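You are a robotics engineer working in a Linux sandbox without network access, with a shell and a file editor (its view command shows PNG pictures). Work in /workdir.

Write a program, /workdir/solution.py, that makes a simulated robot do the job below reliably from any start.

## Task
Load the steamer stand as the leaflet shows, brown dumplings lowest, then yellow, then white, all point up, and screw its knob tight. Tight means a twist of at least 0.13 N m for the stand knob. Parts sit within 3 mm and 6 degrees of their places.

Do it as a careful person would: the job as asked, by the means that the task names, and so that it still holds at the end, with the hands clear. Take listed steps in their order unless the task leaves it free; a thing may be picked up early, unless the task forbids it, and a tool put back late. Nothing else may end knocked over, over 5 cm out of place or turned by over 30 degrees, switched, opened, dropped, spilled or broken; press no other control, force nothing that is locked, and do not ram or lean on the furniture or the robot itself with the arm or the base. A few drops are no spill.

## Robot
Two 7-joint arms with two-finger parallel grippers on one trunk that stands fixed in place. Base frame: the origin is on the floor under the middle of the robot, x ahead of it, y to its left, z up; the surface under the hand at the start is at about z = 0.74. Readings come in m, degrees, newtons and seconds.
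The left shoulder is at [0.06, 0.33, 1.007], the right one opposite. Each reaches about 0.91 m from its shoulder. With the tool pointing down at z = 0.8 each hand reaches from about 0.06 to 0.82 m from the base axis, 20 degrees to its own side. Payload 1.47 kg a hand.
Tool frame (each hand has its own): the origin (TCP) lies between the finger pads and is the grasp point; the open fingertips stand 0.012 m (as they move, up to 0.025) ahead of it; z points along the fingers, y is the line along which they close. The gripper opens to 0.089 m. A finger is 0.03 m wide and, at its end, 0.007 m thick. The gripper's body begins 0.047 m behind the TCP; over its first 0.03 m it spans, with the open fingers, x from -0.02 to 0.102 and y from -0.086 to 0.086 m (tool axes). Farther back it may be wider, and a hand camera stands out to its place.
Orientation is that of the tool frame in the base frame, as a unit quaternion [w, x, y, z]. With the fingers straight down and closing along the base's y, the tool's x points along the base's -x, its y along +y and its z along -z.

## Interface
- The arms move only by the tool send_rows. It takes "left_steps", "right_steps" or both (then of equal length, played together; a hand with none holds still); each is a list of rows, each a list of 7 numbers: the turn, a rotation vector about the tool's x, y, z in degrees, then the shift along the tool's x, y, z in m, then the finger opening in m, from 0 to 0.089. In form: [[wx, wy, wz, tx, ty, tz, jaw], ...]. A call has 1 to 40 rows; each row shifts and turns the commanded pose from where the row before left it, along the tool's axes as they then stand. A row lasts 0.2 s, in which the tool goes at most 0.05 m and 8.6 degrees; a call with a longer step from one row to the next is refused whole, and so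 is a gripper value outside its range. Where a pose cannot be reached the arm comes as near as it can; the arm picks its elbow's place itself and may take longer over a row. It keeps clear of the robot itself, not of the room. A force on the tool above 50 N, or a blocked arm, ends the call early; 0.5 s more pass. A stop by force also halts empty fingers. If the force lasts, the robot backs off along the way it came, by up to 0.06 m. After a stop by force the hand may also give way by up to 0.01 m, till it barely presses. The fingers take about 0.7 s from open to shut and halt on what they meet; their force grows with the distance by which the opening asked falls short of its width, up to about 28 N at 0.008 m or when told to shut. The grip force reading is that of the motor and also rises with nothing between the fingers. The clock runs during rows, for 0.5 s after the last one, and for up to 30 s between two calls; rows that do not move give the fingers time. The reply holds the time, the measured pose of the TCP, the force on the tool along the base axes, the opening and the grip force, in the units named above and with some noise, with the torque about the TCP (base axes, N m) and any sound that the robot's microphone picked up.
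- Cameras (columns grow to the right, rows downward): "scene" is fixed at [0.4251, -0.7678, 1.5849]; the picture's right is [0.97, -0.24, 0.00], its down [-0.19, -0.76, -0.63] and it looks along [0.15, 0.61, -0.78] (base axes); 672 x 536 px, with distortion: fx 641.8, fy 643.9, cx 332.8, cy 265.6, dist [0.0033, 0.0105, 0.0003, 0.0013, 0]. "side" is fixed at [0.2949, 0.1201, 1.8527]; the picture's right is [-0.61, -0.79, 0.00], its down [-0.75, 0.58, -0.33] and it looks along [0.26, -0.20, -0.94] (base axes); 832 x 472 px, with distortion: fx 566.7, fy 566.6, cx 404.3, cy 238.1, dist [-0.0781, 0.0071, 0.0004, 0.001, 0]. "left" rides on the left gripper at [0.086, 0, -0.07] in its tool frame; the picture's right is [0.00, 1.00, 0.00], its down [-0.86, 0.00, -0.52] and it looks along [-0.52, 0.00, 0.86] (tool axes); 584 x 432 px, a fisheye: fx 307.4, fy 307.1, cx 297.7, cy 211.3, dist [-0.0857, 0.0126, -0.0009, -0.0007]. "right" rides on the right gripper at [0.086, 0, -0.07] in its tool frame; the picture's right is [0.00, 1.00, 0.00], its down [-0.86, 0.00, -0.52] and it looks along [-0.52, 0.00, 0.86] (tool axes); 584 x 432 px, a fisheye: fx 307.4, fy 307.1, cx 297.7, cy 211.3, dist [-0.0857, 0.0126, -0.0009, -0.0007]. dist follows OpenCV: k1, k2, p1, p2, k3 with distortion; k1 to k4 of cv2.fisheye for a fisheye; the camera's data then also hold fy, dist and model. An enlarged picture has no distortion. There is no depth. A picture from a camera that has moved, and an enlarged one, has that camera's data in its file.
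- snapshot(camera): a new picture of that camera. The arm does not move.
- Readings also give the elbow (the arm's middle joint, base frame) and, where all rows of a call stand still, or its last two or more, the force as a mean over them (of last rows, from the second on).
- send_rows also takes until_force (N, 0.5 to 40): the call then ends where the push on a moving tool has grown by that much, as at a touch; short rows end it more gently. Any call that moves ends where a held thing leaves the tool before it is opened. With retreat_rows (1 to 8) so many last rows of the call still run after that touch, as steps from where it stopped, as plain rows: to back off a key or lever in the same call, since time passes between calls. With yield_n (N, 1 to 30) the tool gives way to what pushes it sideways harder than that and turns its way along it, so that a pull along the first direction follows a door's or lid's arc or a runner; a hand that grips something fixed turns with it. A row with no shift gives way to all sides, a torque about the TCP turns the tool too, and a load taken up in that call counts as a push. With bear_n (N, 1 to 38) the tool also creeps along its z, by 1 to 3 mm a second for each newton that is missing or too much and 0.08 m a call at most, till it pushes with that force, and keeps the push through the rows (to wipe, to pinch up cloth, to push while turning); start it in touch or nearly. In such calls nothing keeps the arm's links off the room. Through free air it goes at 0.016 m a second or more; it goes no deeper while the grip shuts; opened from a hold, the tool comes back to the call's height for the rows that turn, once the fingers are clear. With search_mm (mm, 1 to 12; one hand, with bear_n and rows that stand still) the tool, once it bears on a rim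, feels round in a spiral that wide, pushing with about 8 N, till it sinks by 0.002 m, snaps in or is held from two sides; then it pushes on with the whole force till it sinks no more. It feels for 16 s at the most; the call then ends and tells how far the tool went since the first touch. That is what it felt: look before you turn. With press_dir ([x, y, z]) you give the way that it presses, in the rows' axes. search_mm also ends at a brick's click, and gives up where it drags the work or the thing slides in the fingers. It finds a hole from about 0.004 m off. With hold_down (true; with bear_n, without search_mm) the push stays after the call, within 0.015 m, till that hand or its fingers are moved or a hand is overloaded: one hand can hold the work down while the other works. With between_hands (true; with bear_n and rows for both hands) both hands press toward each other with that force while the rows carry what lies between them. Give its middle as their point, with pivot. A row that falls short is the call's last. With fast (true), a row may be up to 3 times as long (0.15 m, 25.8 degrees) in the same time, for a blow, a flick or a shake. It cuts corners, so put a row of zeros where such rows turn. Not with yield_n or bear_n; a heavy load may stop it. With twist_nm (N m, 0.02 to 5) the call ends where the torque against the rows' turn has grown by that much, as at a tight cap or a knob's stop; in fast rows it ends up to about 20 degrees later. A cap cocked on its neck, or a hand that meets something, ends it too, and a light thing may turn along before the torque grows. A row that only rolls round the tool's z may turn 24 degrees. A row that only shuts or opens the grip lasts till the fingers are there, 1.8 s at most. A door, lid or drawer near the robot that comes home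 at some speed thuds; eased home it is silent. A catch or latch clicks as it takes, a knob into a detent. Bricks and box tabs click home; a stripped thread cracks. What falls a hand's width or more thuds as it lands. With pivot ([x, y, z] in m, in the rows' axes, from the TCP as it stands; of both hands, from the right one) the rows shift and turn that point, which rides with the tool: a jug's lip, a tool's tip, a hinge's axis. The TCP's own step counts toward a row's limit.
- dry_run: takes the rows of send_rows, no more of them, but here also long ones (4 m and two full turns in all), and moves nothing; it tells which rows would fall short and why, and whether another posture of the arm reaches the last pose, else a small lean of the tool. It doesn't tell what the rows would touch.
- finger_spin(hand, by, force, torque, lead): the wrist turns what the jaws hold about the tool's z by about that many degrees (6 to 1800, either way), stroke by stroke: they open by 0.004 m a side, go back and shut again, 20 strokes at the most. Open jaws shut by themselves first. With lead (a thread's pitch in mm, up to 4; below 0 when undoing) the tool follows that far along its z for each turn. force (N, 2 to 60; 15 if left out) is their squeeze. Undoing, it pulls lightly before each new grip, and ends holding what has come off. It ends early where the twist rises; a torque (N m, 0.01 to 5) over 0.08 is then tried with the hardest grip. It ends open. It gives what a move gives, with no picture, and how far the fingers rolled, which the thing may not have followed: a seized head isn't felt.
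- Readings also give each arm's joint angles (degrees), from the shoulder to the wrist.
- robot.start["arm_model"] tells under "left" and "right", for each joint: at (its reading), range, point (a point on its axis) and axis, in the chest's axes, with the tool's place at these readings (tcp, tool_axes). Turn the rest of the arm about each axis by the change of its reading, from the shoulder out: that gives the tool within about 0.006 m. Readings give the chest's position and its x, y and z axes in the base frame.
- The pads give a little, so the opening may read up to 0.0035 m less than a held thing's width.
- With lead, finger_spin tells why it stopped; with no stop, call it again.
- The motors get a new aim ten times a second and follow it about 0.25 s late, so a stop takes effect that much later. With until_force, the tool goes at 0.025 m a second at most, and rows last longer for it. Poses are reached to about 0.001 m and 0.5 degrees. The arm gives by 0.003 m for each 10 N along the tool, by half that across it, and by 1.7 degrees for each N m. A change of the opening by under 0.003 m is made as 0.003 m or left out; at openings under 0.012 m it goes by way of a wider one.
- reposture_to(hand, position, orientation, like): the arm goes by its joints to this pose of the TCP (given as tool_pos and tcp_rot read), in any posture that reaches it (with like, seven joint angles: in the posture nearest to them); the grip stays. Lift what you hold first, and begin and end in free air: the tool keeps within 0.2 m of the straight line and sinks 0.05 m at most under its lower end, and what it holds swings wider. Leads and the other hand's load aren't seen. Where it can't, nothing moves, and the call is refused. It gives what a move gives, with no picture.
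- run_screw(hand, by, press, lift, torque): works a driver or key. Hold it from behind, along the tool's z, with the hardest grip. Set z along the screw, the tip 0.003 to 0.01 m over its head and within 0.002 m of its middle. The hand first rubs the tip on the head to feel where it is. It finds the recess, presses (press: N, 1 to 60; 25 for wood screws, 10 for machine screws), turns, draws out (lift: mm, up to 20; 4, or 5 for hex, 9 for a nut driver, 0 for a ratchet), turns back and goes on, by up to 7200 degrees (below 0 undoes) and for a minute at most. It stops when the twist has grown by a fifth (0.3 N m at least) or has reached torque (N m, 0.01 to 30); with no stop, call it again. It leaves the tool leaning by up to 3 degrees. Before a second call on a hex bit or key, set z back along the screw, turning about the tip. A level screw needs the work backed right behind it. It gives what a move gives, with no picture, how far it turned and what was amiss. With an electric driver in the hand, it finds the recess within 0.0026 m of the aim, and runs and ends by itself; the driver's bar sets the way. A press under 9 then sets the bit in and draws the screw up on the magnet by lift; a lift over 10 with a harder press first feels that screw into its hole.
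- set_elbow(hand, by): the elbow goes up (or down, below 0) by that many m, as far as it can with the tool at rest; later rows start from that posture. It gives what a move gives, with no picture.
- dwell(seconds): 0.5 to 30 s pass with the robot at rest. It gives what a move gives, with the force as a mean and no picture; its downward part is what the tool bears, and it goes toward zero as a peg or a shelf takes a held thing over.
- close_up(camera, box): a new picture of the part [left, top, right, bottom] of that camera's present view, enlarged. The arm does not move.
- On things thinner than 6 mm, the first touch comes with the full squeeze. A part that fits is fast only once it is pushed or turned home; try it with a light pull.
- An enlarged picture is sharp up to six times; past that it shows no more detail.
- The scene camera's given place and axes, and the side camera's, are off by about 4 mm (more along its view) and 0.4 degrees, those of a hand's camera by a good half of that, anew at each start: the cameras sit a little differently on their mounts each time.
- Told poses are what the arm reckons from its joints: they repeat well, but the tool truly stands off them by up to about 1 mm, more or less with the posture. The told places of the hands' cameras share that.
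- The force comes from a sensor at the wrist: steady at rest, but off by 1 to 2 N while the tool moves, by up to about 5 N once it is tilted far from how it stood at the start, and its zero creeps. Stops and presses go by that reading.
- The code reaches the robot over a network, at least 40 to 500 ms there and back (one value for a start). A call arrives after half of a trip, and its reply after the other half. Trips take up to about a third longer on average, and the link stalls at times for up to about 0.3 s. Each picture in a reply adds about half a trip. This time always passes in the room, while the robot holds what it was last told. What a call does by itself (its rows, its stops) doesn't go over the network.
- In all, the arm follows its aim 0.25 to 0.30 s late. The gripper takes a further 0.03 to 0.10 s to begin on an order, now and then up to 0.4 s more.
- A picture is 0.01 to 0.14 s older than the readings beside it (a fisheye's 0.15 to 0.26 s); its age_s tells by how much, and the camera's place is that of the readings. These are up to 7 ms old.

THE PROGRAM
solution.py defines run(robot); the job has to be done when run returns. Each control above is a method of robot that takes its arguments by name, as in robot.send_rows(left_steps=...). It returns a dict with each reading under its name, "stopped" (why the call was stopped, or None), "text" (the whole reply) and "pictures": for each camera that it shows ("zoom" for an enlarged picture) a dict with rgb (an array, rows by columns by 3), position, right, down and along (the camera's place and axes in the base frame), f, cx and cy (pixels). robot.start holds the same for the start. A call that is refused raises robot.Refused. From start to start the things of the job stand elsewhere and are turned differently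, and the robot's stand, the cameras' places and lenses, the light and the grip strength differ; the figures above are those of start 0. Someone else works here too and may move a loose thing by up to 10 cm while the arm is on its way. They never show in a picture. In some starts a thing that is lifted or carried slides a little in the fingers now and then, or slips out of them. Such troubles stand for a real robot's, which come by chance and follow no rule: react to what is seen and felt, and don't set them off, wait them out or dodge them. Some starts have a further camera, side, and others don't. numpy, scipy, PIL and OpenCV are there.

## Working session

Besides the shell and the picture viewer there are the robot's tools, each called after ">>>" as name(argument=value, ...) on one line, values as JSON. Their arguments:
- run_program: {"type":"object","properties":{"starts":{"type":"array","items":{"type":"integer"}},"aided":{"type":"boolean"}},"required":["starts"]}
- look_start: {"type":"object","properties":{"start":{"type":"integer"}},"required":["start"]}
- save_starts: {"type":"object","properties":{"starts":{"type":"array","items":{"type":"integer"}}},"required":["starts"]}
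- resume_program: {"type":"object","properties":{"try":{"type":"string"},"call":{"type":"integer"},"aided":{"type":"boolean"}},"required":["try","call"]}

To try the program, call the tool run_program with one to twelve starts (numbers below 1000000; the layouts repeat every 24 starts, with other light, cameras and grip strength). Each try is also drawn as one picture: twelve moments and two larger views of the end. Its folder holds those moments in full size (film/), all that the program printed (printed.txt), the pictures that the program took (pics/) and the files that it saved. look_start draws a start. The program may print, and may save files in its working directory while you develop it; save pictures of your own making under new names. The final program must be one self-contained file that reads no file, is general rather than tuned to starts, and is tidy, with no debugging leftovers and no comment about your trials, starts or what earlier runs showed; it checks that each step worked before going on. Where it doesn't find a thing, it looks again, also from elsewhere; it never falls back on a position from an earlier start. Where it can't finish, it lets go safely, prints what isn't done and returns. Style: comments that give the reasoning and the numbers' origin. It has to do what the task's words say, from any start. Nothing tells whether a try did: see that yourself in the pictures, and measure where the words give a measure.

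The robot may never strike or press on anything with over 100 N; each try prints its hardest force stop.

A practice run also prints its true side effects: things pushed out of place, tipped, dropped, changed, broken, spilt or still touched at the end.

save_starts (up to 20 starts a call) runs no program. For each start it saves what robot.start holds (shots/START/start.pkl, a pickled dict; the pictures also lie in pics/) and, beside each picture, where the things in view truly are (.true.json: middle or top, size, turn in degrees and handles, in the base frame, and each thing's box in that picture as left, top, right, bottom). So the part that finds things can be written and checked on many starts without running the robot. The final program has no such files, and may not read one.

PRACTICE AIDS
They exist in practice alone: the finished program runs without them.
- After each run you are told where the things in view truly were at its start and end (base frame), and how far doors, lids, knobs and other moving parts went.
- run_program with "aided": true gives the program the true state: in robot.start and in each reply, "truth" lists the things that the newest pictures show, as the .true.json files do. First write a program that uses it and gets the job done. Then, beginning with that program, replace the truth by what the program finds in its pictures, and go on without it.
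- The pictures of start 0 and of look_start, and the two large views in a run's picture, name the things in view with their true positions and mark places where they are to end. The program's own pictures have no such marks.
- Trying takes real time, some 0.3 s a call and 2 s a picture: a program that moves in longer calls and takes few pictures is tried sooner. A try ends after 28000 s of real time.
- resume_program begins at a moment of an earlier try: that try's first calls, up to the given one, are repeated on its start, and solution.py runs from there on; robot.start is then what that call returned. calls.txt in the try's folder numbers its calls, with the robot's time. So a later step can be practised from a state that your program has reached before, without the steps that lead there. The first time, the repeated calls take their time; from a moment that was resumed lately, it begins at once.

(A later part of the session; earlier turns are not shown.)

```bash
cd /workdir; cat src/a_head.py src/b_view.py
```

```text
"""Loads the steamer stand and screws its knob tight."""
from dataclasses import dataclass, field
from functools import lru_cache
from itertools import islice, product

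import cv2
import numpy as np
from scipy import ndimage
from scipy.optimize import least_squares
from scipy.spatial.distance import cdist
from scipy.spatial.transform import Rotation
from scipy.stats import siegelslopes

MM = 0.001
UP = np.array([0.0, 0.0, 1.0])
OPEN = 0.089

# Heights, measured in pictures and by touch; they belong to the table and the steamer.
TABLE, TRAY, RIM = 0.740, 0.744, 0.752      # the table, a tray's floor, a tray's rim
BOSS, ROD_TOP = 0.754, 0.899                # where the first plate rests, where the rod ends
STOREY = 0.044                              # a plate and a sleeve, 22 mm each
FACE = 0.012                                # a plate's face over its underside
CUP_OUT, CUP_DEPTH = 0.0375, 0.0095         # a cup's distance from the rod, and its depth
COLOURS = ("brown", "yellow", "white")


@dataclass
class Shape:
    steps: tuple    # the outline as (radius, height) of stacked cylinders
    grip: float     # how far over the underside the pads' low corners go
    width: float    # the opening that is read while it is held
    jaw: float      # the opening to ask for


DUMPLING = Shape(((0.0165, 0.016), (0.011, 0.024), (0.004, 0.0315)), 0.0015, 0.0297, 0.029)
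SHAPES = {"plate": Shape(((0.065, 0.015), (0.008, 0.022)), 0.0135, 0.0156, 0),
          "sleeve": Shape(((0.008, 0.022),), 0.008, 0.0156, 0),
          "knob": Shape(((0.0155, 0.028),), 0.009, 0.030, 0),
          **dict.fromkeys(COLOURS, DUMPLING)}


def heading(degrees):
    """The level unit vector(s) at that angle from the base's x axis."""
    a = np.radians(degrees)
    return np.stack([np.cos(a), np.sin(a), 0 * a], -1)


def bearing(vector):
    return float(np.degrees(np.arctan2(vector[1], vector[0])))


def wrap(degrees, period=360):
    return (degrees + period / 2) % period - period / 2


def at_height(point, z):
    return np.array([point[0], point[1], z])


def apart(a, b):
    """Level distance between points."""
    return np.linalg.norm((np.asarray(a)[..., :2] - np.asarray(b)[..., :2]), axis=-1)


def turn(degrees):
    """The matrix of a rotation vector in degrees."""
    return Rotation.from_rotvec(np.radians(degrees)).as_matrix()


def turn_between(start, end):
    """The rotation vector, in degrees and in start's axes, that leads to end."""
    return np.degrees(Rotation.from_matrix(start.T @ end).as_rotvec())


def upright(axis):
    """The least rotation that stands an axis upright."""
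    hinge = np.cross(axis, UP)
    return turn(hinge * tilt_of(axis) / max(np.linalg.norm(hinge), 1e-9))


def tilt_of(axis):
    return float(np.degrees(np.arctan2(np.hypot(axis[0], axis[1]), axis[2])))


def tool_axes(azimuth, lean=45):
    """Fingers leaning from the vertical toward azimuth, closing level, the camera on top."""
    along = heading(azimuth) * np.sin(np.radians(lean)) - UP * np.cos(np.radians(lean))
    across = heading(azimuth - 90)
    return np.column_stack([np.cross(across, along), across, along])


def finger_reach(gap):
    """How far the fingertips stand ahead of the TCP: they swing on 55 mm links, from
    12 mm when open to 25 mm when nearly shut."""
    return np.sqrt(0.055 ** 2 - ((gap - 0.018) / 2) ** 2) - 0.030


def corner_pose(point, azimuth, gap, lean=45):
    """The pose (TCP, axes) with the pads' low corners either side of point.

    Leaning 45 degrees, the hand reaches into a cup beside the rod and in among the
    dumplings, and its camera looks straight down on what it holds.
    """
    axes = tool_axes(azimuth, lean)
    return point - axes @ (-0.015, 0, finger_reach(gap)), axes


def moved(pose, by):
    return pose[0] + by, pose[1]


def hand_boxes(gap):
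    """The hand as boxes (low corner, high corner) in the tool frame, measured in pictures."""
    g, z = gap / 2 / MM, finger_reach(gap) / MM
    boxes = [((-22, -55, -170), (28, 55, -47)),     # body
             ((-56, -25, -121), (-22, 25, -83)),    # block under the body
             ((77, -13, -100), (111, 13, -67))]     # camera
    for x, y0, y1, z0, z1 in ((15, g, g + 8, z - 13, z), (15, g, g + 14, z - 40, z - 13),
                              (20, g, g + 42, -65, z - 40)):
        boxes += [((-x, y0, z0), (x, y1, z1)), ((-x, -y1, z0), (x, -y0, z1))]
    return np.array(boxes) * MM


class View:
    """A picture of a hand's camera, with that camera's pose in the base frame."""

    def __init__(self, picture, place, axes):
        self.picture, self.place, self.axes = picture, np.asarray(place), np.asarray(axes)
        self.rgb = picture["rgb"].astype(np.float32)
        self.free = np.ones(self.rgb.shape[:2], np.uint8)

    def pixels(self, points):
        x, y, z = np.moveaxis((points - self.place) @ self.axes, -1, 0)
        lens = self.picture
        if lens.get("model") == "fisheye":
            off = np.maximum(np.hypot(x, y), 1e-9)
            angle = np.arctan2(off, z)
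            gain = angle * np.polyval(np.r_[lens["dist"][::-1], 1], angle ** 2) / off
        else:
            gain = 1 / np.maximum(z, 1e-3)
        return np.stack([lens["f"] * gain * x + lens["cx"],
                         lens.get("fy", lens["f"]) * gain * y + lens["cy"]], -1)

    def sample(self, points, image=None):
        """The colours (or another image's values) at a 2-D array of points."""
        where = self.pixels(points).astype(np.float32)
        return cv2.remap(self.rgb if image is None else image, where, None, cv2.INTER_LINEAR)

    def detail(self, point):
        """Pixels per metre of a level plane at that point."""
        a, b, c = self.pixels(point + np.array([[0, 0, 0], [MM, 0, 0], [0, MM, 0]]))
        return np.sqrt(abs(np.linalg.det([b - a, c - a]))) / MM

    def slide(self, point, z):
        """Where the line of sight to a point meets the height z."""
        return self.place + (point - self.place) * (z - self.place[2]) / (point[2] - self.place[2])

    def hide_hand(self, tcp, axes, gap):
        """Marks the fingers and the body as telling nothing about the table."""
        corners = np.array(list(np.ndindex(2, 2, 2)))
        for low, high in np.delete(hand_boxes(gap), 2, 0):
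            low[2] = max(low[2], -0.075)    # what lies farther back is out of sight
            if low[2] < high[2]:
                outline = self.pixels(tcp + (low + corners * (high - low)) @ axes.T)
                cv2.fillConvexPoly(self.free, cv2.convexHull(outline.astype(np.int32)), 0)
        margin = 2 * int(self.picture["f"] * 0.008) + 3
        self.free = cv2.erode(self.free, np.ones((margin, margin), np.uint8), borderValue=0)


def camera_axes(picture):
    return np.column_stack([picture["right"], picture["down"], picture["along"]])


def fit_mount(view, gap):
    """The camera's true place in the tool frame (in which view is given), or None.

    The told place is some 2 mm off, too much for a 7 mm bore on a 6 mm rod. The black
    fingers stand at a known place, so the camera is shifted till their outline fits.
    """
    y, z = gap / 2 + 0.0005, finger_reach(gap)
    edges = [((-0.0158, y, z - 0.034), (-0.0158, y, z - 0.002), 20),    # the pad's lower edge
             ((-0.0138, y, z), (0.0112, y, z), 20),                     # its front edge
             ((0.0142, y + 0.003, z), (0.0142, y + 0.006, z), 6)]       # the finger's tip
    points, ways = [], []
    for side in (-1, 1):
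        for a, b, count in edges:
            line = np.linspace(a, b, count) * (1, side, 1)
            points += list(line)
            ways += [side * (line[1] - line[0])] * count
    points, ways = np.array(points), np.array(ways)
    grey = cv2.GaussianBlur(view.rgb.mean(2), (0, 0), 0.7)
    shift = np.zeros(3)
    for reach in (14, 6, 3):    # pixels, of which a millimetre has about three
        seen = view.pixels(points - shift * MM)
        way = view.pixels(points - shift * MM + 0.1 * ways) - seen
        out = way[:, ::-1] * (1, -1) / np.linalg.norm(way, axis=1, keepdims=True)
        steps = np.arange(-reach, reach, 0.25)
        across = (seen[:, None] + steps[:, None] * out[:, None]).astype(np.float32)
        rise = np.gradient(cv2.remap(grey, across, None, cv2.INTER_LINEAR), axis=1)
        found = seen + steps[rise.argmax(1), None] * out
        fit = least_squares(lambda s: ((view.pixels(points - s * MM) - found) * out).sum(1),
                            shift, loss="cauchy", f_scale=reach / 8)
        shift = fit.x
    return view.place + shift * MM if np.mean(abs(fit.fun) < 1) > 0.75 else None


class Patch:
    """A square of a level plane, redrawn from a view as if seen from straight above."""

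    def __init__(self, view, middle, half, scale=None):
        self.view, self.middle = view, np.asarray(middle, float)
        self.scale = scale or view.detail(self.middle)
        self.half = int(half * self.scale)
        rows, cols = np.mgrid[:2 * self.half + 1, :2 * self.half + 1]
        self.points = self.point(cols, rows)
        shrink = view.detail(self.middle) / self.scale
        self.rgb = view.sample(self.points, cv2.GaussianBlur(view.rgb, (0, 0), max(0.3, shrink / 2 - 0.2)))
        self.free = cv2.erode(view.sample(self.points, view.free), np.ones((5, 5), np.uint8)).astype(np.float32)
        # Shadows and glints make contrast and its sign worthless here, so an edge counts
        # by its direction alone (doubled, as a complex number) once it is above the grain.
        smooth = cv2.GaussianBlur(self.rgb, (0, 0), 1.0)
        slope = np.gradient(smooth, axis=1) + 1j * np.gradient(smooth, axis=0)
        power = (abs(slope) ** 2).sum(2)
        grain = np.percentile(power[self.free > 0], 30) if self.free.any() else 1
        self.edges = self.free * (slope ** 2).sum(2) / (power + 12 * grain + 0.1)

    def point(self, col, row):
        col, row = np.asarray(col, float), np.asarray(row, float)
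        return self.middle + np.stack([col - self.half, row - self.half, 0 * col], -1) / self.scale

    def band(self, inner, outer):
        """Weights of a ring-shaped filter, and the angle of each of its pixels."""
        n = int(outer * self.scale) + 2
        offset = (np.arange(-n, n + 1) + 1j * np.arange(-n, n + 1)[:, None])
        off = abs(offset)
        weight = np.clip(np.minimum(off - inner * self.scale, outer * self.scale - off) + 1, 0, 1)
        return weight / weight.sum(), np.angle(offset)

    def gather(self, image, kernel):
        return cv2.filter2D(np.float32(image), -1, np.float32(kernel), borderType=cv2.BORDER_CONSTANT)

    def roundness(self, inner, outer=None, least=0.6, strict=0):
        """For each pixel, the share of a ring round it that is edges running along the ring.
        Straight edges, which touch any ring somewhere, count against it by strict."""
        weight, angle = self.band(inner, outer or inner)
        total = (self.gather(self.edges.real, weight * np.cos(2 * angle))
                 + self.gather(self.edges.imag, weight * np.sin(2 * angle)))
        if strict:
            total -= strict * np.hypot(self.gather(self.edges.real, weight), self.gather(self.edges.imag, weight))
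        return total / np.maximum(self.gather(self.free, weight), least)

    def peaks(self, score, least, spacing):
        """The local maxima of a score as (point, score), best first."""
        top = ndimage.maximum_filter(score, 2 * int(spacing * self.scale) + 1)
        rows, cols = np.nonzero((score == top) & (score > least))
        found = []
        for row, col in zip(rows, cols):
            near = np.s_[max(row - 2, 0):row + 3, max(col - 2, 0):col + 3]
            weight = np.maximum(score[near] - 0.8 * score[row, col], 0)
            found.append((np.tensordot(weight, self.points[near], 2) / weight.sum(), score[row, col]))
        return sorted(found, key=lambda peak: -peak[1])

    def best(self, score, within):
        """The highest peak of a score near the patch's middle, as (point, score)."""
        peaks = self.peaks(score, 0, MM)
        return next((peak for peak in peaks if apart(peak[0], self.middle) < within), (self.middle, 0))
```

```bash
cd /workdir; cat src/c_find.py
```

```text
@dataclass(eq=False)
class Part:
    kind: str
    foot: np.ndarray        # the middle of its underside
    score: float = 1.0      # how surely it was seen
    axis: np.ndarray = field(default_factory=UP.copy)
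    cup: float = 0.0        # of a plate: the bearing of one of its cups

    @property
    def radius(self):
        return SHAPES[self.kind].steps[0][0]


# A plate's twelve steam holes lie in three diamonds between the cups; as complex numbers,
# for a cup in the direction 0 (radii and angles measured in pictures from above).
HOLES = np.array([radius * MM * np.exp(1j * np.radians(group + side))
                  for group in (60, 180, 300) for radius, side in ((34, 0), (56, 0), (46, -9), (46, 9))])


def find_holes(patch):
    """The dark dots of a steam hole's size, 4.5 mm, as complex numbers."""
    grey = patch.rgb.mean(2)
    inside = patch.gather(grey, patch.band(0, 1.3 * MM)[0])
    around = patch.gather(grey, patch.band(3.2 * MM, 3.6 * MM)[0])
    score = patch.roundness(2.25 * MM, least=0.9) * (inside < 0.92 * around)
    return np.array([complex(*point[:2]) for point, _ in patch.peaks(score, 0.4, 2 * MM)[:200]])


def fit_plate(patch, middle, pose, seen, model):
    """A plate's place and lean from the perspective of its holes."""
    pixels = patch.view.pixels(np.column_stack([seen.real, seen.imag, np.full(len(seen), patch.middle[2])]))
    holes = np.column_stack([model.real, model.imag, np.zeros(len(model))])

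    def misfit(p):    # few holes tell little about the lean, which is then taken as level
        points = p[:3] * MM + holes @ (turn([*p[3:5], 0]) @ turn(UP * p[5])).T
        return np.r_[(patch.view.pixels(points) - pixels).ravel(), 0.1 * p[3:5]]

    p = least_squares(misfit, [middle.real / MM, middle.imag / MM, patch.middle[2] / MM, 0, 0,
                               np.degrees(np.angle(pose))], loss="soft_l1").x
    axis = turn([*p[3:5], 0])[:, 2]
    return Part("plate", p[:3] * MM - FACE * axis, len(seen) / 12, axis, p[5])


def find_plates(patch, slack=1.5 * MM):
    """The plates whose faces lie about in the patch's plane. Their shiny outlines mislead,
    so they are found by the pattern of their holes."""
    dots, plates = find_holes(patch), []
    while len(dots) >= 6:
        span = dots[None, :] - dots[:, None]
        best = (0,)
        for inner, outer in zip(*np.nonzero(abs(abs(span) - 22 * MM) < 2 * MM)):
            pose = span[inner, outer] / (HOLES[1] - HOLES[0])
            pose /= abs(pose)
            middle = (dots[inner] + dots[outer] - pose * (HOLES[0] + HOLES[1])) / 2
            for reach in (5 * slack, 2 * slack, slack):
                off = abs(middle + pose * HOLES[:, None] - dots)
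                hits = off.min(1) < reach
                seen, model = dots[off.argmin(1)[hits]], HOLES[hits]
                if len(seen) < 5:
                    break
                pose = np.vdot(model - model.mean(), seen) / np.sum(abs(model - model.mean()) ** 2)
                middle = seen.mean() - pose * model.mean()
            if len(seen) > best[0] and abs(abs(pose) - 1) < 0.06:
                best = (len(seen), middle, pose, seen, model)
        if best[0] < 6:
            break
        _, middle, pose, seen, model = best
        plates.append(fit_plate(patch, middle, pose, seen, model))
        dots = dots[abs(dots - middle) > 0.062]
    return plates


def tint(rgb):
    """Logarithms of red over green and of green over blue, which shade hardly changes."""
    red, green, blue = np.log(np.moveaxis(rgb, -1, 0) + 5)
    return red - green, green - blue


def ring_of(middle, inner, outer):
    return middle + np.linspace(inner, outer, 12)[:, None, None] * heading(np.arange(0, 360, 7.5))


def kind_of(view, middle):
    """What a round thing of a dumpling's size is, going by its colour, or None.

    Over many lights: white has both tints within 0.2 of 0, yellow has 0.75 and more green
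    over blue, brown 0.17 and more red over green; the tray and the mat have less red.
    """
    red, yellow = tint(np.median(view.sample(ring_of(middle, 2 * MM, 12 * MM)), (0, 1)))
    rim = view.sample(ring_of(middle, 12.5 * MM, 14 * MM)).mean(2)    # the knob's top may glint
    dark = np.percentile(rim, 30) < 0.55 * np.percentile(view.rgb.mean(2), 60)
    if yellow > 0.62 and red > -0.05:
        return "yellow"
    if red > 0.16:
        return "brown"
    if dark:
        return "knob" if red > -0.3 and yellow < 0.3 else None
    return "white" if red > -0.14 and -0.08 < yellow < 0.3 else None


def find_parts(view, middle, half):
    """The dumplings, sleeves and knobs that seem to stand on the table or the trays."""
    found = []
    patch = Patch(view, at_height(middle, TRAY + 0.009), half, 1400)
    for place, score in patch.peaks(patch.roundness(15.3 * MM, 16.3 * MM, 0.8, strict=0.7), 0.25, 0.012):
        found.append(Part(kind_of(view, place), at_height(place, TRAY), score))
    patch = Patch(view, at_height(middle, TRAY + 0.022), half, 1400)
    rings = np.minimum(patch.roundness(8 * MM, least=0.8, strict=0.3), patch.roundness(3.5 * MM, 4 * MM, 0.8))
    for place, score in patch.peaks(rings, 0.3, 0.012):
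        red, yellow = tint(np.median(view.sample(ring_of(place, 5 * MM, 7 * MM)), (0, 1)))
        if abs(red) < 0.15 and abs(yellow) < 0.2:
            found.append(Part("sleeve", at_height(place, TRAY), score))
    return [part for part in found if part.kind]


def find_ring(view, near, within, *radii, scale=3000):
    """The middle of level concentric rings of these radii, and how well they show."""
    patch = Patch(view, near, within + max(radii) + 0.003, scale)
    return patch.best(np.mean([patch.roundness(radius, strict=0.3) for radius in radii], 0), within)


def find_rod(view, near, within):
    """The middle of the rod's tip, and how well it shows. Its turned face glints as a star of
    edges that run outward; 1.7 mm lower, under the chamfer, the rod has its full 6 mm."""
    face, shank = (Patch(view, near - depth * UP, within + 0.006, 7000) for depth in (0, 1.7 * MM))
    star = -face.roundness(0.5 * MM, 1.6 * MM, strict=-0.5)
    return face.best((star + shank.roundness(3 * MM)) / 2, within)


def find_point(view, band, within=0.012):
    """Where the pleats of a dumpling meet, given the middle of its widest band, and how
    clearly: seen from there, its shading changes in sharp steps."""
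    patch = Patch(view, band, within + 0.011, 5000)
    grey = np.log(cv2.GaussianBlur(patch.rgb.mean(2), (0, 0), 0.8) + 10)
    body = np.float32(apart(patch.points, band) < 0.0145) * patch.free
    steps = np.arange(-within, within, 0.4 * MM)
    tries = np.stack(np.meshgrid(steps, steps), -1).reshape(-1, 1, 2)
    total, count = 0, 0
    for radius in np.arange(2.5, 10, 0.5) * MM:
        where = np.float32((tries + radius * heading(np.arange(0, 365, 5))[:, :2]) * patch.scale + patch.half)
        inside = cv2.remap(body, where, None, cv2.INTER_LINEAR)
        inside = inside[:, 1:] * inside[:, :-1]
        total += inside * np.clip(np.diff(cv2.remap(grey, where, None, cv2.INTER_LINEAR), axis=1), -0.15, 0.15)
        count += inside
    sharp = np.sqrt(((total / (count + 3)) ** 2).sum(1))
    return band + np.r_[tries[sharp.argmax(), 0], 0], sharp.max() / np.percentile(sharp, 90)


def find_dumpling(view, foot, within):
    """The dumpling that stands, more or less upright, near foot. Its band is 32 mm wide
    10 mm over the underside, and its point lies 21.5 mm from the band's middle."""
    band, score = find_ring(view, foot + 0.010 * UP, within, 15.3 * MM, 15.9 * MM)
    sight, clear = find_point(view, band)
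    point = view.slide(sight, band[2] + 0.0215)
    for _ in range(3):    # a leaning point is lower
        point = view.slide(sight, band[2] + np.sqrt(max(0.0215 ** 2 - apart(point, band) ** 2, 0)))
    axis = (point - band) / np.linalg.norm(point - band)
    part = Part(kind_of(view, band), band - 0.010 * axis, score, axis)
    part.clear = clear
    return part


def find_upright(view, kind, foot, within):
    """The sleeve or the knob near foot, by the rings of its top."""
    height = SHAPES[kind].steps[-1][1]
    radii = (8 * MM, 3.5 * MM, 4.5 * MM) if kind == "sleeve" else (12 * MM, 14.5 * MM)
    top, score = find_ring(view, foot + height * UP, within, *radii)
    return Part(kind, top - height * UP, score)


def chart(views, z, test, bridge=1):
    """The points of a level grid over the table that pass a colour test in nearly all views
    of them, as one array for each large connected region. What stands higher drops out,
    since each view throws it onto another place."""
    grid = np.stack(np.meshgrid(np.arange(0.35, 1.1, 0.002), np.arange(-0.7, 0.7, 0.002), z), -1)[:, :, 0]
    seen = [view.sample(grid, view.free) > 0 for view in views]
    votes = [free & test(view.sample(grid, cv2.blur(view.rgb, (3, 3)))) for view, free in zip(views, seen)]
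    passed = ndimage.binary_opening(sum(votes) > 0.7 * sum(seen), iterations=2)
    regions, count = ndimage.label(ndimage.binary_dilation(passed, iterations=bridge))
    regions = [grid[passed & (regions == k + 1)] for k in range(count)]
    return [region for region in regions if len(region) > 4000]


def find_trays(views):
    """The corners of each tray's rim."""
    def blue_or_green(rgb):
        red, yellow = tint(rgb)
        return (red + yellow < -0.18) | (red < -0.18)
    return [cv2.boxPoints(cv2.minAreaRect(np.float32(region[:, :2])))
            for region in chart(views, RIM, blue_or_green, bridge=15)]


def find_table(views):
    """The corners (low, high) of the wood that was seen."""
    def wood(rgb):
        red, yellow = tint(rgb)
        return (red > 0.17) & (yellow < 0.7)
    return np.percentile(max(chart(views, TABLE, wood, bridge=15), key=len)[:, :2], (0.2, 99.8), axis=0)


def find_leaflet(views):
    """The ends (right, left) of the leaflet's front foot, or None."""
    def paper(rgb):
        red, yellow = tint(rgb)
        return (abs(red) < 0.17) & (abs(yellow - 0.08) < 0.2)
    def behind(region):
        return np.sum((region[:, 0] > 0.75) & (abs(region[:, 1]) < 0.35))
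    region = max(chart(views, TABLE, paper), key=behind, default=None)
    if region is None or behind(region) < 2000:
        return None
    y = np.unique(region[:, 1])
    x = ndimage.minimum(region[:, 0], np.searchsorted(y, region[:, 1]), np.arange(len(y)))
    slope, offset = siegelslopes(x, y)
    straight = y[abs(x - offset - slope * y) < 0.008]
    return np.array([[offset + slope * end, end, TABLE] for end in (straight.min(), straight.max())])
```

```bash
cd /workdir; cat src/d_scene.py src/d_arm.py
```

```text
def posts(points, radius, top):
    """Obstacles are upright cylinders that stand on the table: rows of x, y, radius, top."""
    points = np.atleast_2d(points)
    return np.column_stack(np.broadcast_arrays(points[:, 0], points[:, 1], radius, top))


def clearance(balls, obstacles):
    """The least distance of balls (rows of x, y, z, radius) from obstacles, up to 5 cm."""
    low, high = (balls[:, :3] - balls[:, 3:]).min(0) - 0.05, (balls[:, :3] + balls[:, 3:]).max(0) + 0.05
    near = obstacles[(obstacles[:, 3] > low[2]) & np.all(obstacles[:, :2] + obstacles[:, 2:3] > low[:2], 1)
                     & np.all(obstacles[:, :2] - obstacles[:, 2:3] < high[:2], 1)]
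    balls = balls[balls[:, 2] - balls[:, 3] < near[:, 3].max(initial=0) + 0.05]
    beside = cdist(balls[:, :2], near[:, :2]) - near[:, 2]
    above = balls[:, 2:3] - near[:, 3]
    gaps = np.hypot(np.maximum(beside, 0), np.maximum(above, 0)) + np.minimum(np.maximum(beside, above), 0)
    return (gaps - balls[:, 3:]).min(initial=0.05)


class Scene:
    """What is known of the table."""

    def __init__(self, views):
        self.bounds, self.trays = find_table(views), find_trays(views)
        self.rims = np.vstack([posts(np.linspace(a, b, 80), 0.003, RIM) for corners in self.trays
                               for a, b in zip(corners, np.roll(corners, 1, 0))] + [np.zeros((0, 4))])
        self.leaflet = np.zeros((0, 4))
        foot = find_leaflet(views)
        if foot is not None:    # a tent 0.19 deep and 0.265 high, whose front rises at 60 degrees
            back = heading(bearing(foot[1] - foot[0]) - 90)
            self.leaflet = np.vstack([posts(np.linspace(*foot, 43) + depth * back, 0.008,
                                            TABLE + min(0.015 + 1.73 * depth, 0.27))
                                      for depth in np.arange(0, 0.2, 0.012)])
        self.stand = None   # the rod's foot
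        self.plates = 0     # how many are on the rod
        self.cup = None     # the bearing of one of their cups
        self.seen = []      # whatever looked like a loose part, the surest first
        self.missed = []    # places at which a close look found nothing
        self.loose = {**dict.fromkeys(SHAPES, 3), "knob": 1}    # how many of each there must be
        self.filled = []    # which cups of the top plate hold a dumpling

    @property
    def face(self):
        """The height of the top plate's face."""
        return BOSS + FACE + STOREY * (self.plates - 1)

    @property
    def parts(self):
        """The loose parts: of each kind the surest, as many as there must be."""
        return [part for kind, count in self.loose.items()
                for part in [part for part in self.seen if part.kind == kind][:count]]

    def cups(self):
        return at_height(self.stand, self.face - CUP_DEPTH) + CUP_OUT * heading(self.cup + np.arange(0, 360, 120))

    def floor(self, point):
        inside = any(cv2.pointPolygonTest(corners, (float(point[0]), float(point[1])), False) > 0
                     for corners in self.trays)
        return TRAY if inside else TABLE

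    def obstacles(self, without=None):
        found = [self.rims, self.leaflet]
        for part in self.parts + [Part("white", self.cups()[k]) for k in self.filled]:
            if part is not without:
                found += [posts(part.foot, radius, part.foot[2] + top) for radius, top in SHAPES[part.kind].steps]
        if self.stand is not None:
            found += [posts(self.stand, 0.003, ROD_TOP), posts(self.stand, 0.06, TRAY + 0.003)]
        if self.plates:
            found += [posts(self.stand, 0.065, self.face), posts(self.stand, 0.008, self.face + 0.01),
                      posts(self.stand + 0.064 * heading(np.arange(0, 360, 3)), 0.001, self.face + 0.003)]
        return np.vstack(found)

    def hidden(self, view, point):
        """Whether the leaflet, whose drawings look like parts, or the stand is in the way."""
        screens = self.leaflet if self.stand is None else np.vstack(
            [self.leaflet, posts(self.stand, 0.06, self.face if self.plates else BOSS + 0.005)])
        sight = np.linspace(at_height(point, TABLE + 0.015), view.place, 60)
        return clearance(np.column_stack([sight, np.zeros(60)]), screens) < 0

    def find_stand(self, views, middles, half):
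        """Looks for the stand's foot, or for its top plate; tells whether it was there."""
        if self.plates:
            found = [plate for view, middle in zip(views, middles)
                     for plate in find_plates(Patch(view, at_height(middle, self.face), half))
                     if abs(plate.foot[2] + FACE - self.face) < 0.007 and apart(plate.foot, self.stand) < 0.125]
            if found:
                plate = max(found, key=lambda plate: plate.score)
                self.stand = at_height(plate.foot, TABLE)
                self.cup += wrap(plate.cup - self.cup, 120)
            return bool(found)
        patches = [Patch(view, at_height(middle, TRAY), half, 800) for view, middle in zip(views, middles)]
        found = [peak for patch in patches for peak in patch.peaks(patch.roundness(0.0595, least=0.8), 0.6, 0.05)
                 if all(apart(peak[0], part.foot) > 0.06 for part in self.parts if part.kind == "plate")]
        if found:
            self.stand = at_height(max(found, key=lambda peak: peak[1])[0], TABLE)
        return bool(found)

    def update(self, views, middles, half):
        """Replaces what was known of the loose parts wherever these views show the table."""
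        def shown(part):
            rim = ring_of(part.foot, 0, part.radius + 0.005)
            return any(np.all(abs(rim - middle)[..., :2] < half) and view.sample(rim, view.free).all()
                       and not self.hidden(view, part.foot) for view, middle in zip(views, middles))

        found = []
        for view, middle in zip(views, middles):
            plates = find_plates(Patch(view, at_height(middle, TRAY + FACE), half))
            for part in plates + find_parts(view, middle, half):
                slant = apart(part.foot, view.place) / (view.place[2] - TABLE)
                part.score *= 1 - 0.3 * min(slant, 1)    # a view from straight above counts most
                part.score *= 0.6 ** sum(apart(part.foot, place) < 0.015 for place in self.missed)
                if np.all((self.bounds[0] < part.foot[:2]) & (part.foot[:2] < self.bounds[1])):
                    if not self.hidden(view, part.foot):
                        found.append(part)
        found += [part for part in self.seen if not shown(part)]
        self.seen = []
        for part in sorted(found, key=lambda part: (part.kind != "plate", -part.score)):
            if all(apart(part.foot, other.foot) > 0.9 * (part.radius + other.radius) for other in self.seen):
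                part.foot = at_height(part.foot, self.floor(part.foot))
                self.seen.append(part)


class Stuck(Exception):
    """The job cannot go on."""


class Mishap(Exception):
    """A step went wrong in a way that another look and another try may mend."""


def between(start, end, step, angle, least=1):
    """The poses that divide the straight way from start to end, the last being end."""
    spin = turn_between(start[1], end[1])
    count = max(int(max(np.linalg.norm(end[0] - start[0]) / step, np.linalg.norm(spin) / angle) + 1), least)
    return [(start[0] + share * (end[0] - start[0]), start[1] @ turn(share * spin))
            for share in np.arange(1, count + 1) / count]


@lru_cache
def hand_points(gap):
    """The hand's faces as balls (x, y, z, radius) so close that the rod cannot pass between."""
    found = []
    for low, high in hand_boxes(gap):
        step, radius = (0.003, 0) if min(high - low) < 0.02 else (0.01, 0.005)
        low, high = low + 0.6 * radius, high - 0.6 * radius
        grid = np.stack(np.meshgrid(*[np.linspace(a, b, int((b - a) / step) + 2) for a, b in zip(low, high)]), -1)
        found.append(np.insert(grid[((grid == low) | (grid == high)).any(-1)], 3, radius, axis=1))
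    return np.vstack(found)


class Arm:
    """One arm with its gripper and camera."""

    def __init__(self, robot, side):
        self.robot, self.side = robot, side
        self.note(robot.start)
        self.shoulder = np.add(robot.start["arm_model"][side]["point"][0], robot.start["chest position"])
        self.jaw = min(self.gap, OPEN)
        self.mount = None
        self.load = None    # the held part, in the tool frame

    def note(self, reply):
        w, x, y, z = reply[self.side + "_tcp_rot"]
        self.axes = Rotation.from_quat([x, y, z, w]).as_matrix()
        self.tcp = np.array(reply[self.side + "_tool_pos"])
        self.force = np.array(reply[self.side + "_wrist_force"])
        self.torque = np.array(reply[self.side + "_wrist_torque"])
        self.gap = reply[self.side + "_finger_gap"]
        self.squeeze = reply[self.side + "_finger_force"]
        self.joints = reply[self.side + "_joint angles"]
        self.reply = reply
        return reply

    @property
    def pose(self):
        return self.tcp, self.axes

    @property
    def azimuth(self):
        return bearing(self.axes[:, 1]) + 90

    def rows(self, poses, step, angle):
        rows, last = [], self.pose
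        for goal in poses:
            if rows and np.allclose(goal[0], last[0]) and np.allclose(goal[1], last[1]):
                continue
            for pose in between(last, goal, step, angle):
                rows.append([*turn_between(last[1], pose[1]), *last[1].T @ (pose[0] - last[0]), self.jaw])
                last = pose
            rows.append([0, 0, 0, 0, 0, 0, self.jaw])    # so that the corner is not cut
        return [[float(value) for value in row] for row in rows]

    def send(self, rows, **limits):
        """Plays rows; tells whether they all ran."""
        for first in range(0, len(rows), 40):
            if self.note(self.robot.send_rows(**{self.side + "_steps": rows[first:first + 40]}, **limits))["stopped"]:
                return False
        return True

    def move(self, *poses, step=0.04, **limits):
        """Goes straight from pose to pose and lets the arm settle; tells whether it got there."""
        rows = self.rows(poses, step, 8)
        return self.send(rows + rows[-1:], **limits) and np.linalg.norm(self.tcp - poses[-1][0]) < 0.008

    def go(self, *poses, **options):
        if not self.move(*poses, **options):
            raise Mishap(f"the {self.side} hand did not get through ({self.reply['stopped'] or 'out of reach'})")

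    def reaches(self, *poses):
        reply = self.robot.dry_run(**{self.side + "_steps": self.rows(poses, 0.2, 45)})
        return not any("would fall short" in key for key in reply)

    def grip(self, jaw):
        self.jaw = jaw
        self.send([[0, 0, 0, 0, 0, 0, jaw]])

    def reposture(self, tcp, axes):
        """Goes to a pose with the elbow up and the wrist untwisted."""
        x, y, z, w = Rotation.from_matrix(axes).as_quat()
        self.note(self.robot.reposture_to(hand=self.side, position=[float(v) for v in tcp],
                                          orientation=[float(v) for v in (w, x, y, z)],
                                          like=[bearing(tcp - self.shoulder), -10, 0, 150, 0, -10, 0]))

    def raise_elbow(self):
        self.note(self.robot.set_elbow(hand=self.side, by=0.3))

    def twisted(self):
        return max(abs(self.joints[2]), abs(self.joints[4])) > 60

    def wrist(self, pose):
        """The wrist joint lies 0.247 behind the TCP and 0.076 off the tool's axis, toward
        the shoulder (from the arm model); it can be 0.648 from the shoulder at most."""
        along = pose[1][:, 2]
        back = pose[0] - 0.247 * along
        side = self.shoulder - back
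        side -= along * (side @ along)
        return back + 0.076 * side / np.linalg.norm(side)

    def strain(self, pose):
        """0 while the arm is comfortable, 1 where it is stretched or folded to its limit."""
        span = np.linalg.norm(self.wrist(pose) - self.shoulder)
        return max(0, (span - 0.6) / 0.046, (0.25 - span) / 0.08)

    def balls(self, pose, gap, load=None):
        """The hand, the wrist, the forearm's end and the load as balls, for clearance()."""
        tcp, axes = pose
        hand = hand_points(round(gap, 3))
        wrist = self.wrist(pose)
        joints = np.vstack([np.linspace(tcp - 0.19 * axes[:, 2], tcp - 0.27 * axes[:, 2], 3),
                            np.linspace(wrist, (wrist + self.shoulder) / 2 + 0.05 * UP, 6)])
        found = [np.column_stack([tcp + hand[:, :3] @ axes.T, hand[:, 3]]), np.column_stack([joints, np.full(9, 0.055)])]
        if load:
            foot, height = tcp + axes @ load.foot, SHAPES[load.kind].steps[0][1]
            ring = foot + height / 2 * UP + max(load.radius - 0.01, 0) * heading(np.arange(0, 360, 10))
            found.append(np.column_stack([ring, np.full(len(ring), 0.012)]))
        return np.vstack(found)

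    def calibrate(self, picture):
        """Fits the camera's mount to a picture of the open fingers; tells whether it could."""
        self.lens, self.mount_axes = picture, self.axes.T @ camera_axes(picture)
        self.told = self.axes.T @ (picture["position"] - self.tcp)
        self.mount = fit_mount(View(picture, self.told, self.mount_axes), self.gap)
        return self.mount is not None

    def look(self, point, half):
        """An enlarged view of what lies within about half of point."""
        wide = View(self.lens, self.tcp + self.axes @ self.mount, self.axes @ self.mount_axes)
        size = self.lens["rgb"].shape[1::-1]
        reach = np.clip(self.lens["f"] * np.arctan(half / np.linalg.norm(point - wide.place)), 40, 200)
        middle = np.clip(wide.pixels(point), reach, np.array(size) - reach)
        box = [int(v) for v in (*middle - reach, *middle + reach)]
        picture = self.robot.close_up(camera=self.side, box=box)["pictures"]["zoom"]
        self.axes = camera_axes(picture) @ self.mount_axes.T    # newer and finer than the readings
        self.tcp = picture["position"] - self.axes @ self.told
        view = View(picture, self.tcp + self.axes @ self.mount, camera_axes(picture))
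        view.hide_hand(self.tcp, self.axes, self.gap)
        return view

    def take(self, part):
        """Notes where a part, given in the base frame, sits in the hand."""
        self.load = Part(part.kind, self.axes.T @ (part.foot - self.tcp), axis=self.axes.T @ part.axis,
                         cup=part.cup - self.azimuth)

    def held(self):
        """The held part in the base frame."""
        return Part(self.load.kind, self.tcp + self.axes @ self.load.foot, axis=self.axes @ self.load.axis,
                    cup=self.load.cup + self.azimuth)

    def holding(self, foot, azimuth):
        """The pose in which the held part stands upright with its underside at foot."""
        axes = tool_axes(azimuth)
        axes = upright(axes @ self.load.axis) @ axes
        return foot - axes @ self.load.foot, axes

    def check_hold(self):
        if self.gap < SHAPES[self.load.kind].width - 0.004:
            kind, self.load = self.load.kind, None
            raise Mishap(f"the {kind} part is not in the fingers")
```

```bash
cd /workdir; cat src/e_job.py
```

```text
class Job:
    def __init__(self, robot):
        self.robot = robot
        self.arms = self.left, self.right = Arm(robot, "left"), Arm(robot, "right")
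        self.busy = None    # the arm that is not parked
        self.scene = None

    # Getting about

    def routes(self, arm, goal, margin):
        """The ways to a pose that clear everything and seem within reach, the lowest first:
        up, across and down, if need be by way of a point nearer the robot."""
        obstacles = self.scene.obstacles() if self.scene else np.zeros((0, 4))
        start, gap = arm.pose, max(arm.gap, arm.jaw)
        strain = max(0.9, arm.strain(start), arm.strain(goal)) + 0.01
        for z, back in product(np.arange(min(start[0][2], goal[0][2]), 1.12, 0.02), (0, 0.05, 0.1, 0.15)):
            first, last = ((at_height(tcp, max(z, tcp[2])), axes) for tcp, axes in (start, goal))
            middle = moved(between(first, last, np.inf, np.inf, 2)[0], (-back, 0, 0))
            poses = [first] + between(first, middle, 0.015, 5) + between(middle, last, 0.015, 5)
            if (all(arm.strain(pose) < strain for pose in poses) and
                    all(clearance(arm.balls(pose, gap, arm.load), obstacles) > margin for pose in poses)):
                yield [first, middle, last, goal] if back else [first, last, goal]

    def travel(self, arm, goal, margin=0.008):
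        for _ in range(2):
            for route in islice(self.routes(arm, goal, margin), 6):
                if arm.reaches(*route):
                    return arm.go(*route)
            arm.raise_elbow()
        raise Mishap(f"the {arm.side} hand finds no free way")

    def parked(self, arm):
        side = np.sign(arm.shoulder[1])
        return np.array([0.48, 0.48 * side, 1.02]), tool_axes(20 * side, 35)

    def use(self, arm):
        """Only one arm is over the table's middle at a time."""
        if self.busy not in (None, arm):
            self.park(self.busy)
        if arm and not arm.load and arm.twisted():
            self.park(arm)
        self.busy = arm

    def park(self, arm):
        self.travel(arm, self.parked(arm))
        if not arm.load and max(abs(arm.joints[2]), abs(arm.joints[4])) > 20:
            arm.reposture(*self.parked(arm))

    def best_way(self, ways, floor, room, without=None):
        """Of (arm, pose, gap, cost, answer), the answer whose pose is the least strained and
        the nearest to having that much room from all that stands higher than floor."""
        obstacles = self.scene.obstacles(without)
        obstacles = obstacles[obstacles[:, 3] > floor + 0.0005]
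        best = (np.inf, None)
        for arm, pose, gap, cost, answer in ways:
            swing = wrap(bearing(pose[1][:, 1]) + 90 - bearing(pose[0] - arm.shoulder))
            cost += (swing / 60) ** 2 + 2 * arm.strain(pose) ** 2
            if arm.strain(pose) < 1 and cost < best[0]:
                free = min(clearance(arm.balls(pose, gap), obstacles),
                           clearance(arm.balls(moved(pose, 0.045 * UP), gap + 0.01), obstacles) - self.aside)
                cost += 6 * max(0, 1 - free / room) ** 2
                if free > -0.001 and cost < best[0]:
                    best = (cost, answer)
        return best

    # Looking

    def survey(self):
        """Looks down on the whole table with each empty hand."""
        views, middles = [], []
        for arm, rows in ((self.left, (0.49, 0.70)), (self.right, (0.48, 0.59, 0.70))):
            if arm.load:
                continue
            self.use(arm)
            self.park(arm)
            side, axes = np.sign(arm.shoulder[1]), tool_axes(0, 30)
            arm.jaw = OPEN if arm.tcp[2] > 0.95 else arm.jaw
            for x, y in [(x, 0.36) for x in rows] + [(x, 0.12) for x in rows[::-1]]:
                self.travel(arm, (np.array([x - 0.04, y * side, 1.01]), axes))
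                if arm.gap < 0.08:
                    arm.jaw = OPEN
                    arm.go(arm.pose)
                if arm.mount is None and not arm.calibrate(self.robot.snapshot(camera=arm.side)["pictures"][arm.side]):
                    continue
                middles.append(np.array([x + 0.08, y * side, TRAY]))
                views.append(arm.look(middles[-1], 0.18))
        self.scene = self.scene or Scene(views)
        if not self.scene.find_stand(views, middles, 0.24) and self.scene.stand is None:
            raise Mishap("the stand is not in sight")
        self.scene.update(views, middles, 0.24)

    def see_stack(self, arm):
        """Finds the top plate from close by; gives the view."""
        scene = self.scene
        middle = at_height(scene.stand, scene.face)
        view = arm.look(middle - 0.02 * heading(arm.azimuth), 0.1)
        if not scene.find_stand([view], [middle], 0.09):
            raise Mishap("the top plate is not where it was")
        return view

    def see_load(self, arm, view=None):
        """Measures how the held part sits in the fingers."""
        arm.check_hold()
        held = arm.held()
        view = view or arm.look(held.foot + 0.015 * UP, held.radius + 0.012)
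        if held.kind == "plate":
            seen = next(iter(find_plates(Patch(view, held.foot + FACE * UP, 0.07, 2500))), None)
        elif held.kind in COLOURS:
            seen = find_dumpling(view, held.foot, 0.008)
        else:
            seen = find_upright(view, held.kind, held.foot, 0.008)
        self.log_load(arm, held, seen)
        if seen and seen.score > 0.25 and (held.kind not in COLOURS or apart(seen.foot, held.foot) > 0.004):
            seen.kind = held.kind
            arm.take(seen)

    # Picking up

    def grip_pose(self, part, azimuth, lean):
        shape = SHAPES[part.kind]
        short = 0.002 if shape is DUMPLING else 0    # leaves more room between the fingers and the rod
        return corner_pose(part.foot + shape.grip * UP - short * heading(azimuth), azimuth, shape.width, lean)

    def plan_grip(self, part):
        """The cost of picking a part up, and the best (arm, azimuth, lean)."""
        ways = []
        for arm in self.arms:
            to_stand = bearing(self.scene.stand - arm.shoulder)
            for lean, swing in product((45, 60), sorted(range(-90, 91, 10), key=abs)):
                azimuth = bearing(part.foot - arm.shoulder) + swing
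                cost = 2 * (lean != 45) + 6 * ((arm is self.left) != (part.kind == "plate"))
                if part.kind == "plate":    # it has to be turned to the stand's cups, too
                    cost += (wrap(azimuth + self.scene.cup - part.cup - to_stand, 120) / 60) ** 2
                ways.append((arm, self.grip_pose(part, azimuth, lean), SHAPES[part.kind].width + 0.015, cost,
                             (arm, azimuth, lean)))
        self.aside = 0.012
        return self.best_way(ways, part.foot[2] + 0.002, 0.008, part)

    def examine(self, arm, part):
        """Finds a part again from just above it, or gives None."""
        view = arm.look(part.foot + 0.01 * UP, part.radius + 0.035)
        if part.kind == "plate":
            seen = next(iter(find_plates(Patch(view, part.foot + FACE * UP, 0.09, 2000))), None)
            return seen if seen and apart(seen.foot, part.foot) < 0.02 else None
        if part.kind in COLOURS:
            seen = find_dumpling(view, part.foot, 0.015)
            self.log("examine", part, seen)
            return seen if seen.kind == part.kind and seen.score > 0.2 and tilt_of(seen.axis) < 12 else None
        seen = find_upright(view, part.kind, part.foot, 0.018)
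        self.log("examine", part, seen, kind_of(view, seen.foot + 0.02 * UP))
        return seen if seen.score > (0.4 if part.kind == "sleeve" else 0.15) else None

    def fetch(self, kind, again=True):
        """Gives an arm that holds a part of that kind."""
        scene, shape = self.scene, SHAPES[kind]
        for arm in self.arms:
            if arm.load:
                self.use(arm)
                return arm
        plans = [(*self.plan_grip(part), part) for part in scene.parts if part.kind == kind]
        cost, way, part = min(plans, key=lambda plan: plan[0] + 10 * max(0, 0.45 - plan[2].score), default=(0, None, None))
        if way is None:
            raise Mishap(f"no {kind} part is in sight and in reach")
        arm, azimuth, lean = way
        self.log("fetch", part, cost, arm.side, azimuth, lean)
        self.use(arm)
        arm.jaw = shape.width + 0.025
        short = 0.055 * (kind == "plate") * heading(azimuth)    # or the fingers would hide its holes
        self.travel(arm, moved(self.grip_pose(part, azimuth, lean), 0.045 * UP - short), margin=0.008)
        seen = self.examine(arm, part)
        if seen is None:
            scene.missed.append(part.foot)
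            arm.jaw = OPEN
            self.travel(arm, (at_height(part.foot - 0.1 * heading(azimuth), 0.98), tool_axes(azimuth, 30)))
            scene.update([arm.look(part.foot, 0.15)], [part.foot], 0.17)
            if again:
                return self.fetch(kind, False)
            raise Mishap(f"the {kind} part is not where it was seen")
        part.foot, part.cup = at_height(seen.foot, scene.floor(seen.foot)), seen.cup
        pose = self.grip_pose(part, azimuth, lean)
        arm.jaw = shape.width + 0.015
        arm.go((at_height(pose[0], arm.tcp[2]), pose[1]), moved(pose, 0.035 * UP))
        try:
            arm.go(pose, step=0.005, until_force=4)
            arm.grip(shape.jaw)
            self.log("gripped", arm.tcp - pose[0], arm.gap, arm.squeeze)
            arm.take(part)
            arm.check_hold()
        except Mishap:
            arm.grip(shape.width + 0.015)
            arm.move(moved(pose, 0.045 * UP), step=0.015)
            raise
        scene.seen.remove(part)
        scene.loose[kind] -= 1
        arm.go(moved(pose, 0.045 * UP), step=0.015)
        return arm

    # Putting in place

    def let_go(self, arm, opening):
        arm.grip(SHAPES[arm.load.kind].width + opening)
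        arm.load = None

    def thread(self, arm, azimuth, seat):
        """Lowers the held part over the rod till its underside is at the height seat."""
        scene = self.scene
        short = (arm.load.radius + 0.018) * heading(azimuth())    # so that the rod shows beyond it
        for attempt in range(4):
            self.travel(arm, arm.holding(at_height(scene.stand, ROD_TOP + 0.014) - short, azimuth()))
            self.see_load(arm)
            top = at_height(scene.stand, ROD_TOP)
            top, score = find_rod(arm.look(top, 0.02), top, 0.008)
            self.log("rod", top - scene.stand, score)
            if score < 0.27:
                raise Mishap("the rod is not where it was")
            scene.stand = at_height(top, TABLE)
            over = arm.holding(top + 0.006 * UP, azimuth())
            arm.go((at_height(over[0], arm.tcp[2]), over[1]), step=0.02)
            arm.go(over, step=0.005)
            self.log("over", arm.tcp - over[0], turn_between(over[1], arm.axes))
            arm.move(moved(arm.pose, (seat - 0.006 - arm.held().foot[2]) * UP), step=0.005, until_force=8)
            arm.check_hold()
            self.log("seat", arm.held().foot[2] - seat, arm.force)
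            if abs(arm.held().foot[2] - seat) < 0.0045:
                self.let_go(arm, 0.01)
                arm.go(moved(arm.pose, 0.01 * UP - 0.03 * arm.axes[:, 2]), step=0.015)
                return
            arm.go(moved(over, 0.008 * UP), step=0.01)
        raise Mishap(f"the {arm.load.kind} does not go down the rod")

    def add_plate(self):
        scene = self.scene
        if not scene.plates:    # one cup toward the right shoulder puts all three in that hand's reach
            scene.cup = bearing(self.right.shoulder - scene.stand)
        arm = self.fetch("plate")
        straight = bearing(scene.stand - arm.shoulder)
        azimuth = straight + wrap(scene.cup - arm.load.cup - straight, 120)
        self.thread(arm, lambda: azimuth + wrap(scene.cup - arm.load.cup - azimuth, 120), BOSS + STOREY * scene.plates)
        scene.plates, scene.filled = scene.plates + 1, []

    def cup_pose(self, arm, cup, azimuth):
        """The pose for a held dumpling over a cup: as low as the fingers can go."""
        pose = arm.holding(self.scene.cups()[cup] + MM * UP, azimuth)
        balls = arm.balls(pose, arm.gap)
        lowest = (balls[:, 2] - balls[:, 3]).min()
        return moved(pose, max(0, self.scene.face + 0.0012 - lowest) * UP)

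    def add_dumpling(self, colour):
        scene = self.scene
        arm = self.fetch(colour)
        cup = max(set(range(3)) - set(scene.filled), key=lambda k: apart(scene.cups()[k], arm.shoulder))
        straight = bearing(scene.cups()[cup] - arm.shoulder)
        self.aside = 0
        cost, azimuth = self.best_way([(arm, self.cup_pose(arm, cup, straight + swing), 0.036, 0, straight + swing)
                                       for swing in sorted(range(-90, 91, 5), key=abs)], scene.face, 0.0045)
        if azimuth is None:
            raise Mishap("a cup is out of reach")
        self.log("cup", cost, azimuth - straight, wrap(bearing(scene.stand - scene.cups()[cup]) - azimuth))
        before = moved(self.cup_pose(arm, cup, azimuth), 0.04 * UP - 0.05 * heading(azimuth))
        self.travel(arm, before)
        arm.check_hold()
        self.see_load(arm, self.see_stack(arm))
        pose = self.cup_pose(arm, cup, azimuth)
        above = moved(pose, 0.03 * UP)
        arm.go(moved(above, -0.04 * heading(azimuth)), above, step=0.02)
        arm.move(pose, step=0.004, until_force=3)
        self.log("down", arm.tcp - pose[0], arm.reply["stopped"], arm.gap)
        arm.check_hold()
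        self.let_go(arm, 0.007)
        scene.filled.append(cup)
        arm.go(above, before, step=0.02)
        view = self.see_stack(arm)
        for k in scene.filled:
            self.log("placed", find_dumpling(view, scene.cups()[k], 0.012), scene.cups()[k])

    def add_sleeve(self):
        scene = self.scene
        arm = self.fetch("sleeve")
        self.thread(arm, lambda: bearing(scene.stand - arm.shoulder), scene.face + 0.010)

    def add_knob(self):
        arm = self.fetch("knob")
        self.thread(arm, lambda: bearing(self.scene.stand - arm.shoulder), ROD_TOP - 0.008)

    def tighten(self):
        scene = self.scene
        arm = min(self.arms, key=lambda arm: apart(arm.shoulder, scene.stand))
        self.use(arm)
        azimuth = bearing(scene.stand - arm.shoulder)
        arm.jaw = 0.06
        self.travel(arm, corner_pose(at_height(scene.stand, 0.94), azimuth, 0.03))
        foot = at_height(scene.stand, ROD_TOP - 0.008)
        knob = find_upright(arm.look(foot + 0.02 * UP, 0.035), "knob", foot, 0.01)
        self.log("knob", knob, scene.stand)
        arm.jaw = 0.044
        tcp = knob.foot + 0.024 * UP
        arm.go(moved(arm.pose, 0.03 * UP))
        arm.go((tcp + 0.05 * UP, tool_axes(azimuth, 0)))
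        arm.go((tcp, arm.axes), step=0.01)

        def roll(degrees, rate, lead=0, **limits):
            count = int(abs(degrees) / rate) + 1
            return arm.send([[0, 0, float(degrees / count), 0, 0, float(lead / count), arm.jaw]] * count, **limits)

        def press(depth):
            arm.send([[0, 0, 0, 0, 0, depth / 2, arm.jaw]] * 2 + [[0, 0, 0, 0, 0, 0, arm.jaw]] * 2)

        for stroke in range(14):
            roll(-140 - arm.joints[6], 23)
            arm.go((tcp, arm.axes))
            idle = arm.torque[2]
            arm.grip(0)
            press(0.003)
            start = arm.joints[6]
            free = roll(140 - start, 20, 0.0008, twist_nm=0.08)
            tcp = tcp - (arm.joints[6] - start) / 360 * MM * UP
            self.log("stroke", arm.joints, arm.gap, arm.force, arm.torque, idle, arm.reply["stopped"])
            if not free:
                press(0.010)
                twists = []
                while arm.joints[6] < 165 and np.mean(twists[-2:] or [0]) < 0.22:
                    arm.send([[0, 0, 2, 0, 0, 0, 0]] * 2 + [[0] * 7] * 2)
                    twists.append(arm.torque[2] - idle)
                self.log("twists", twists, arm.force)
                press(-0.007)
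            press(-0.003)
            arm.grip(0.044)
            if not free and np.mean(twists[-2:] or [0]) >= 0.22:
                arm.go(moved(arm.pose, 0.06 * UP))
                return
        raise Stuck("the knob does not come tight")

    def attempt(self, step, *arguments):
        for attempt in range(3):
            try:
                if attempt or not self.scene:
                    self.survey()
                return step(*arguments)
            except Mishap as why:
                print("Trying again:", why)
                self.on_mishap()
                if self.scene:
                    for kind in SHAPES:
                        self.scene.loose[kind] = self.left_of[kind] - sum(bool(arm.load and arm.load.kind == kind) for arm in self.arms)
        raise Stuck("too many tries")

    def run(self):
        for arm in self.arms:
            arm.calibrate(self.robot.start["pictures"][arm.side])
        for arm in self.arms:
            arm.move((at_height(arm.tcp, max(arm.tcp[2], 1.05)), arm.axes))
            arm.reposture(*self.parked(arm))
        self.left_of = {**dict.fromkeys(SHAPES, 3), "knob": 1}
        for colour in COLOURS:
            self.attempt(self.add_plate)
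            self.left_of["plate"] -= 1
            for _ in range(3):
                self.attempt(self.add_dumpling, colour)
                self.left_of[colour] -= 1
            self.attempt(self.add_sleeve)
            self.left_of["sleeve"] -= 1
        self.attempt(self.add_knob)
        self.left_of["knob"] -= 1
        self.attempt(self.tighten)
        self.use(None)


def run(robot):
    try:
        Job(robot).run()
    except Stuck as why:
        print("Not done:", why)
```

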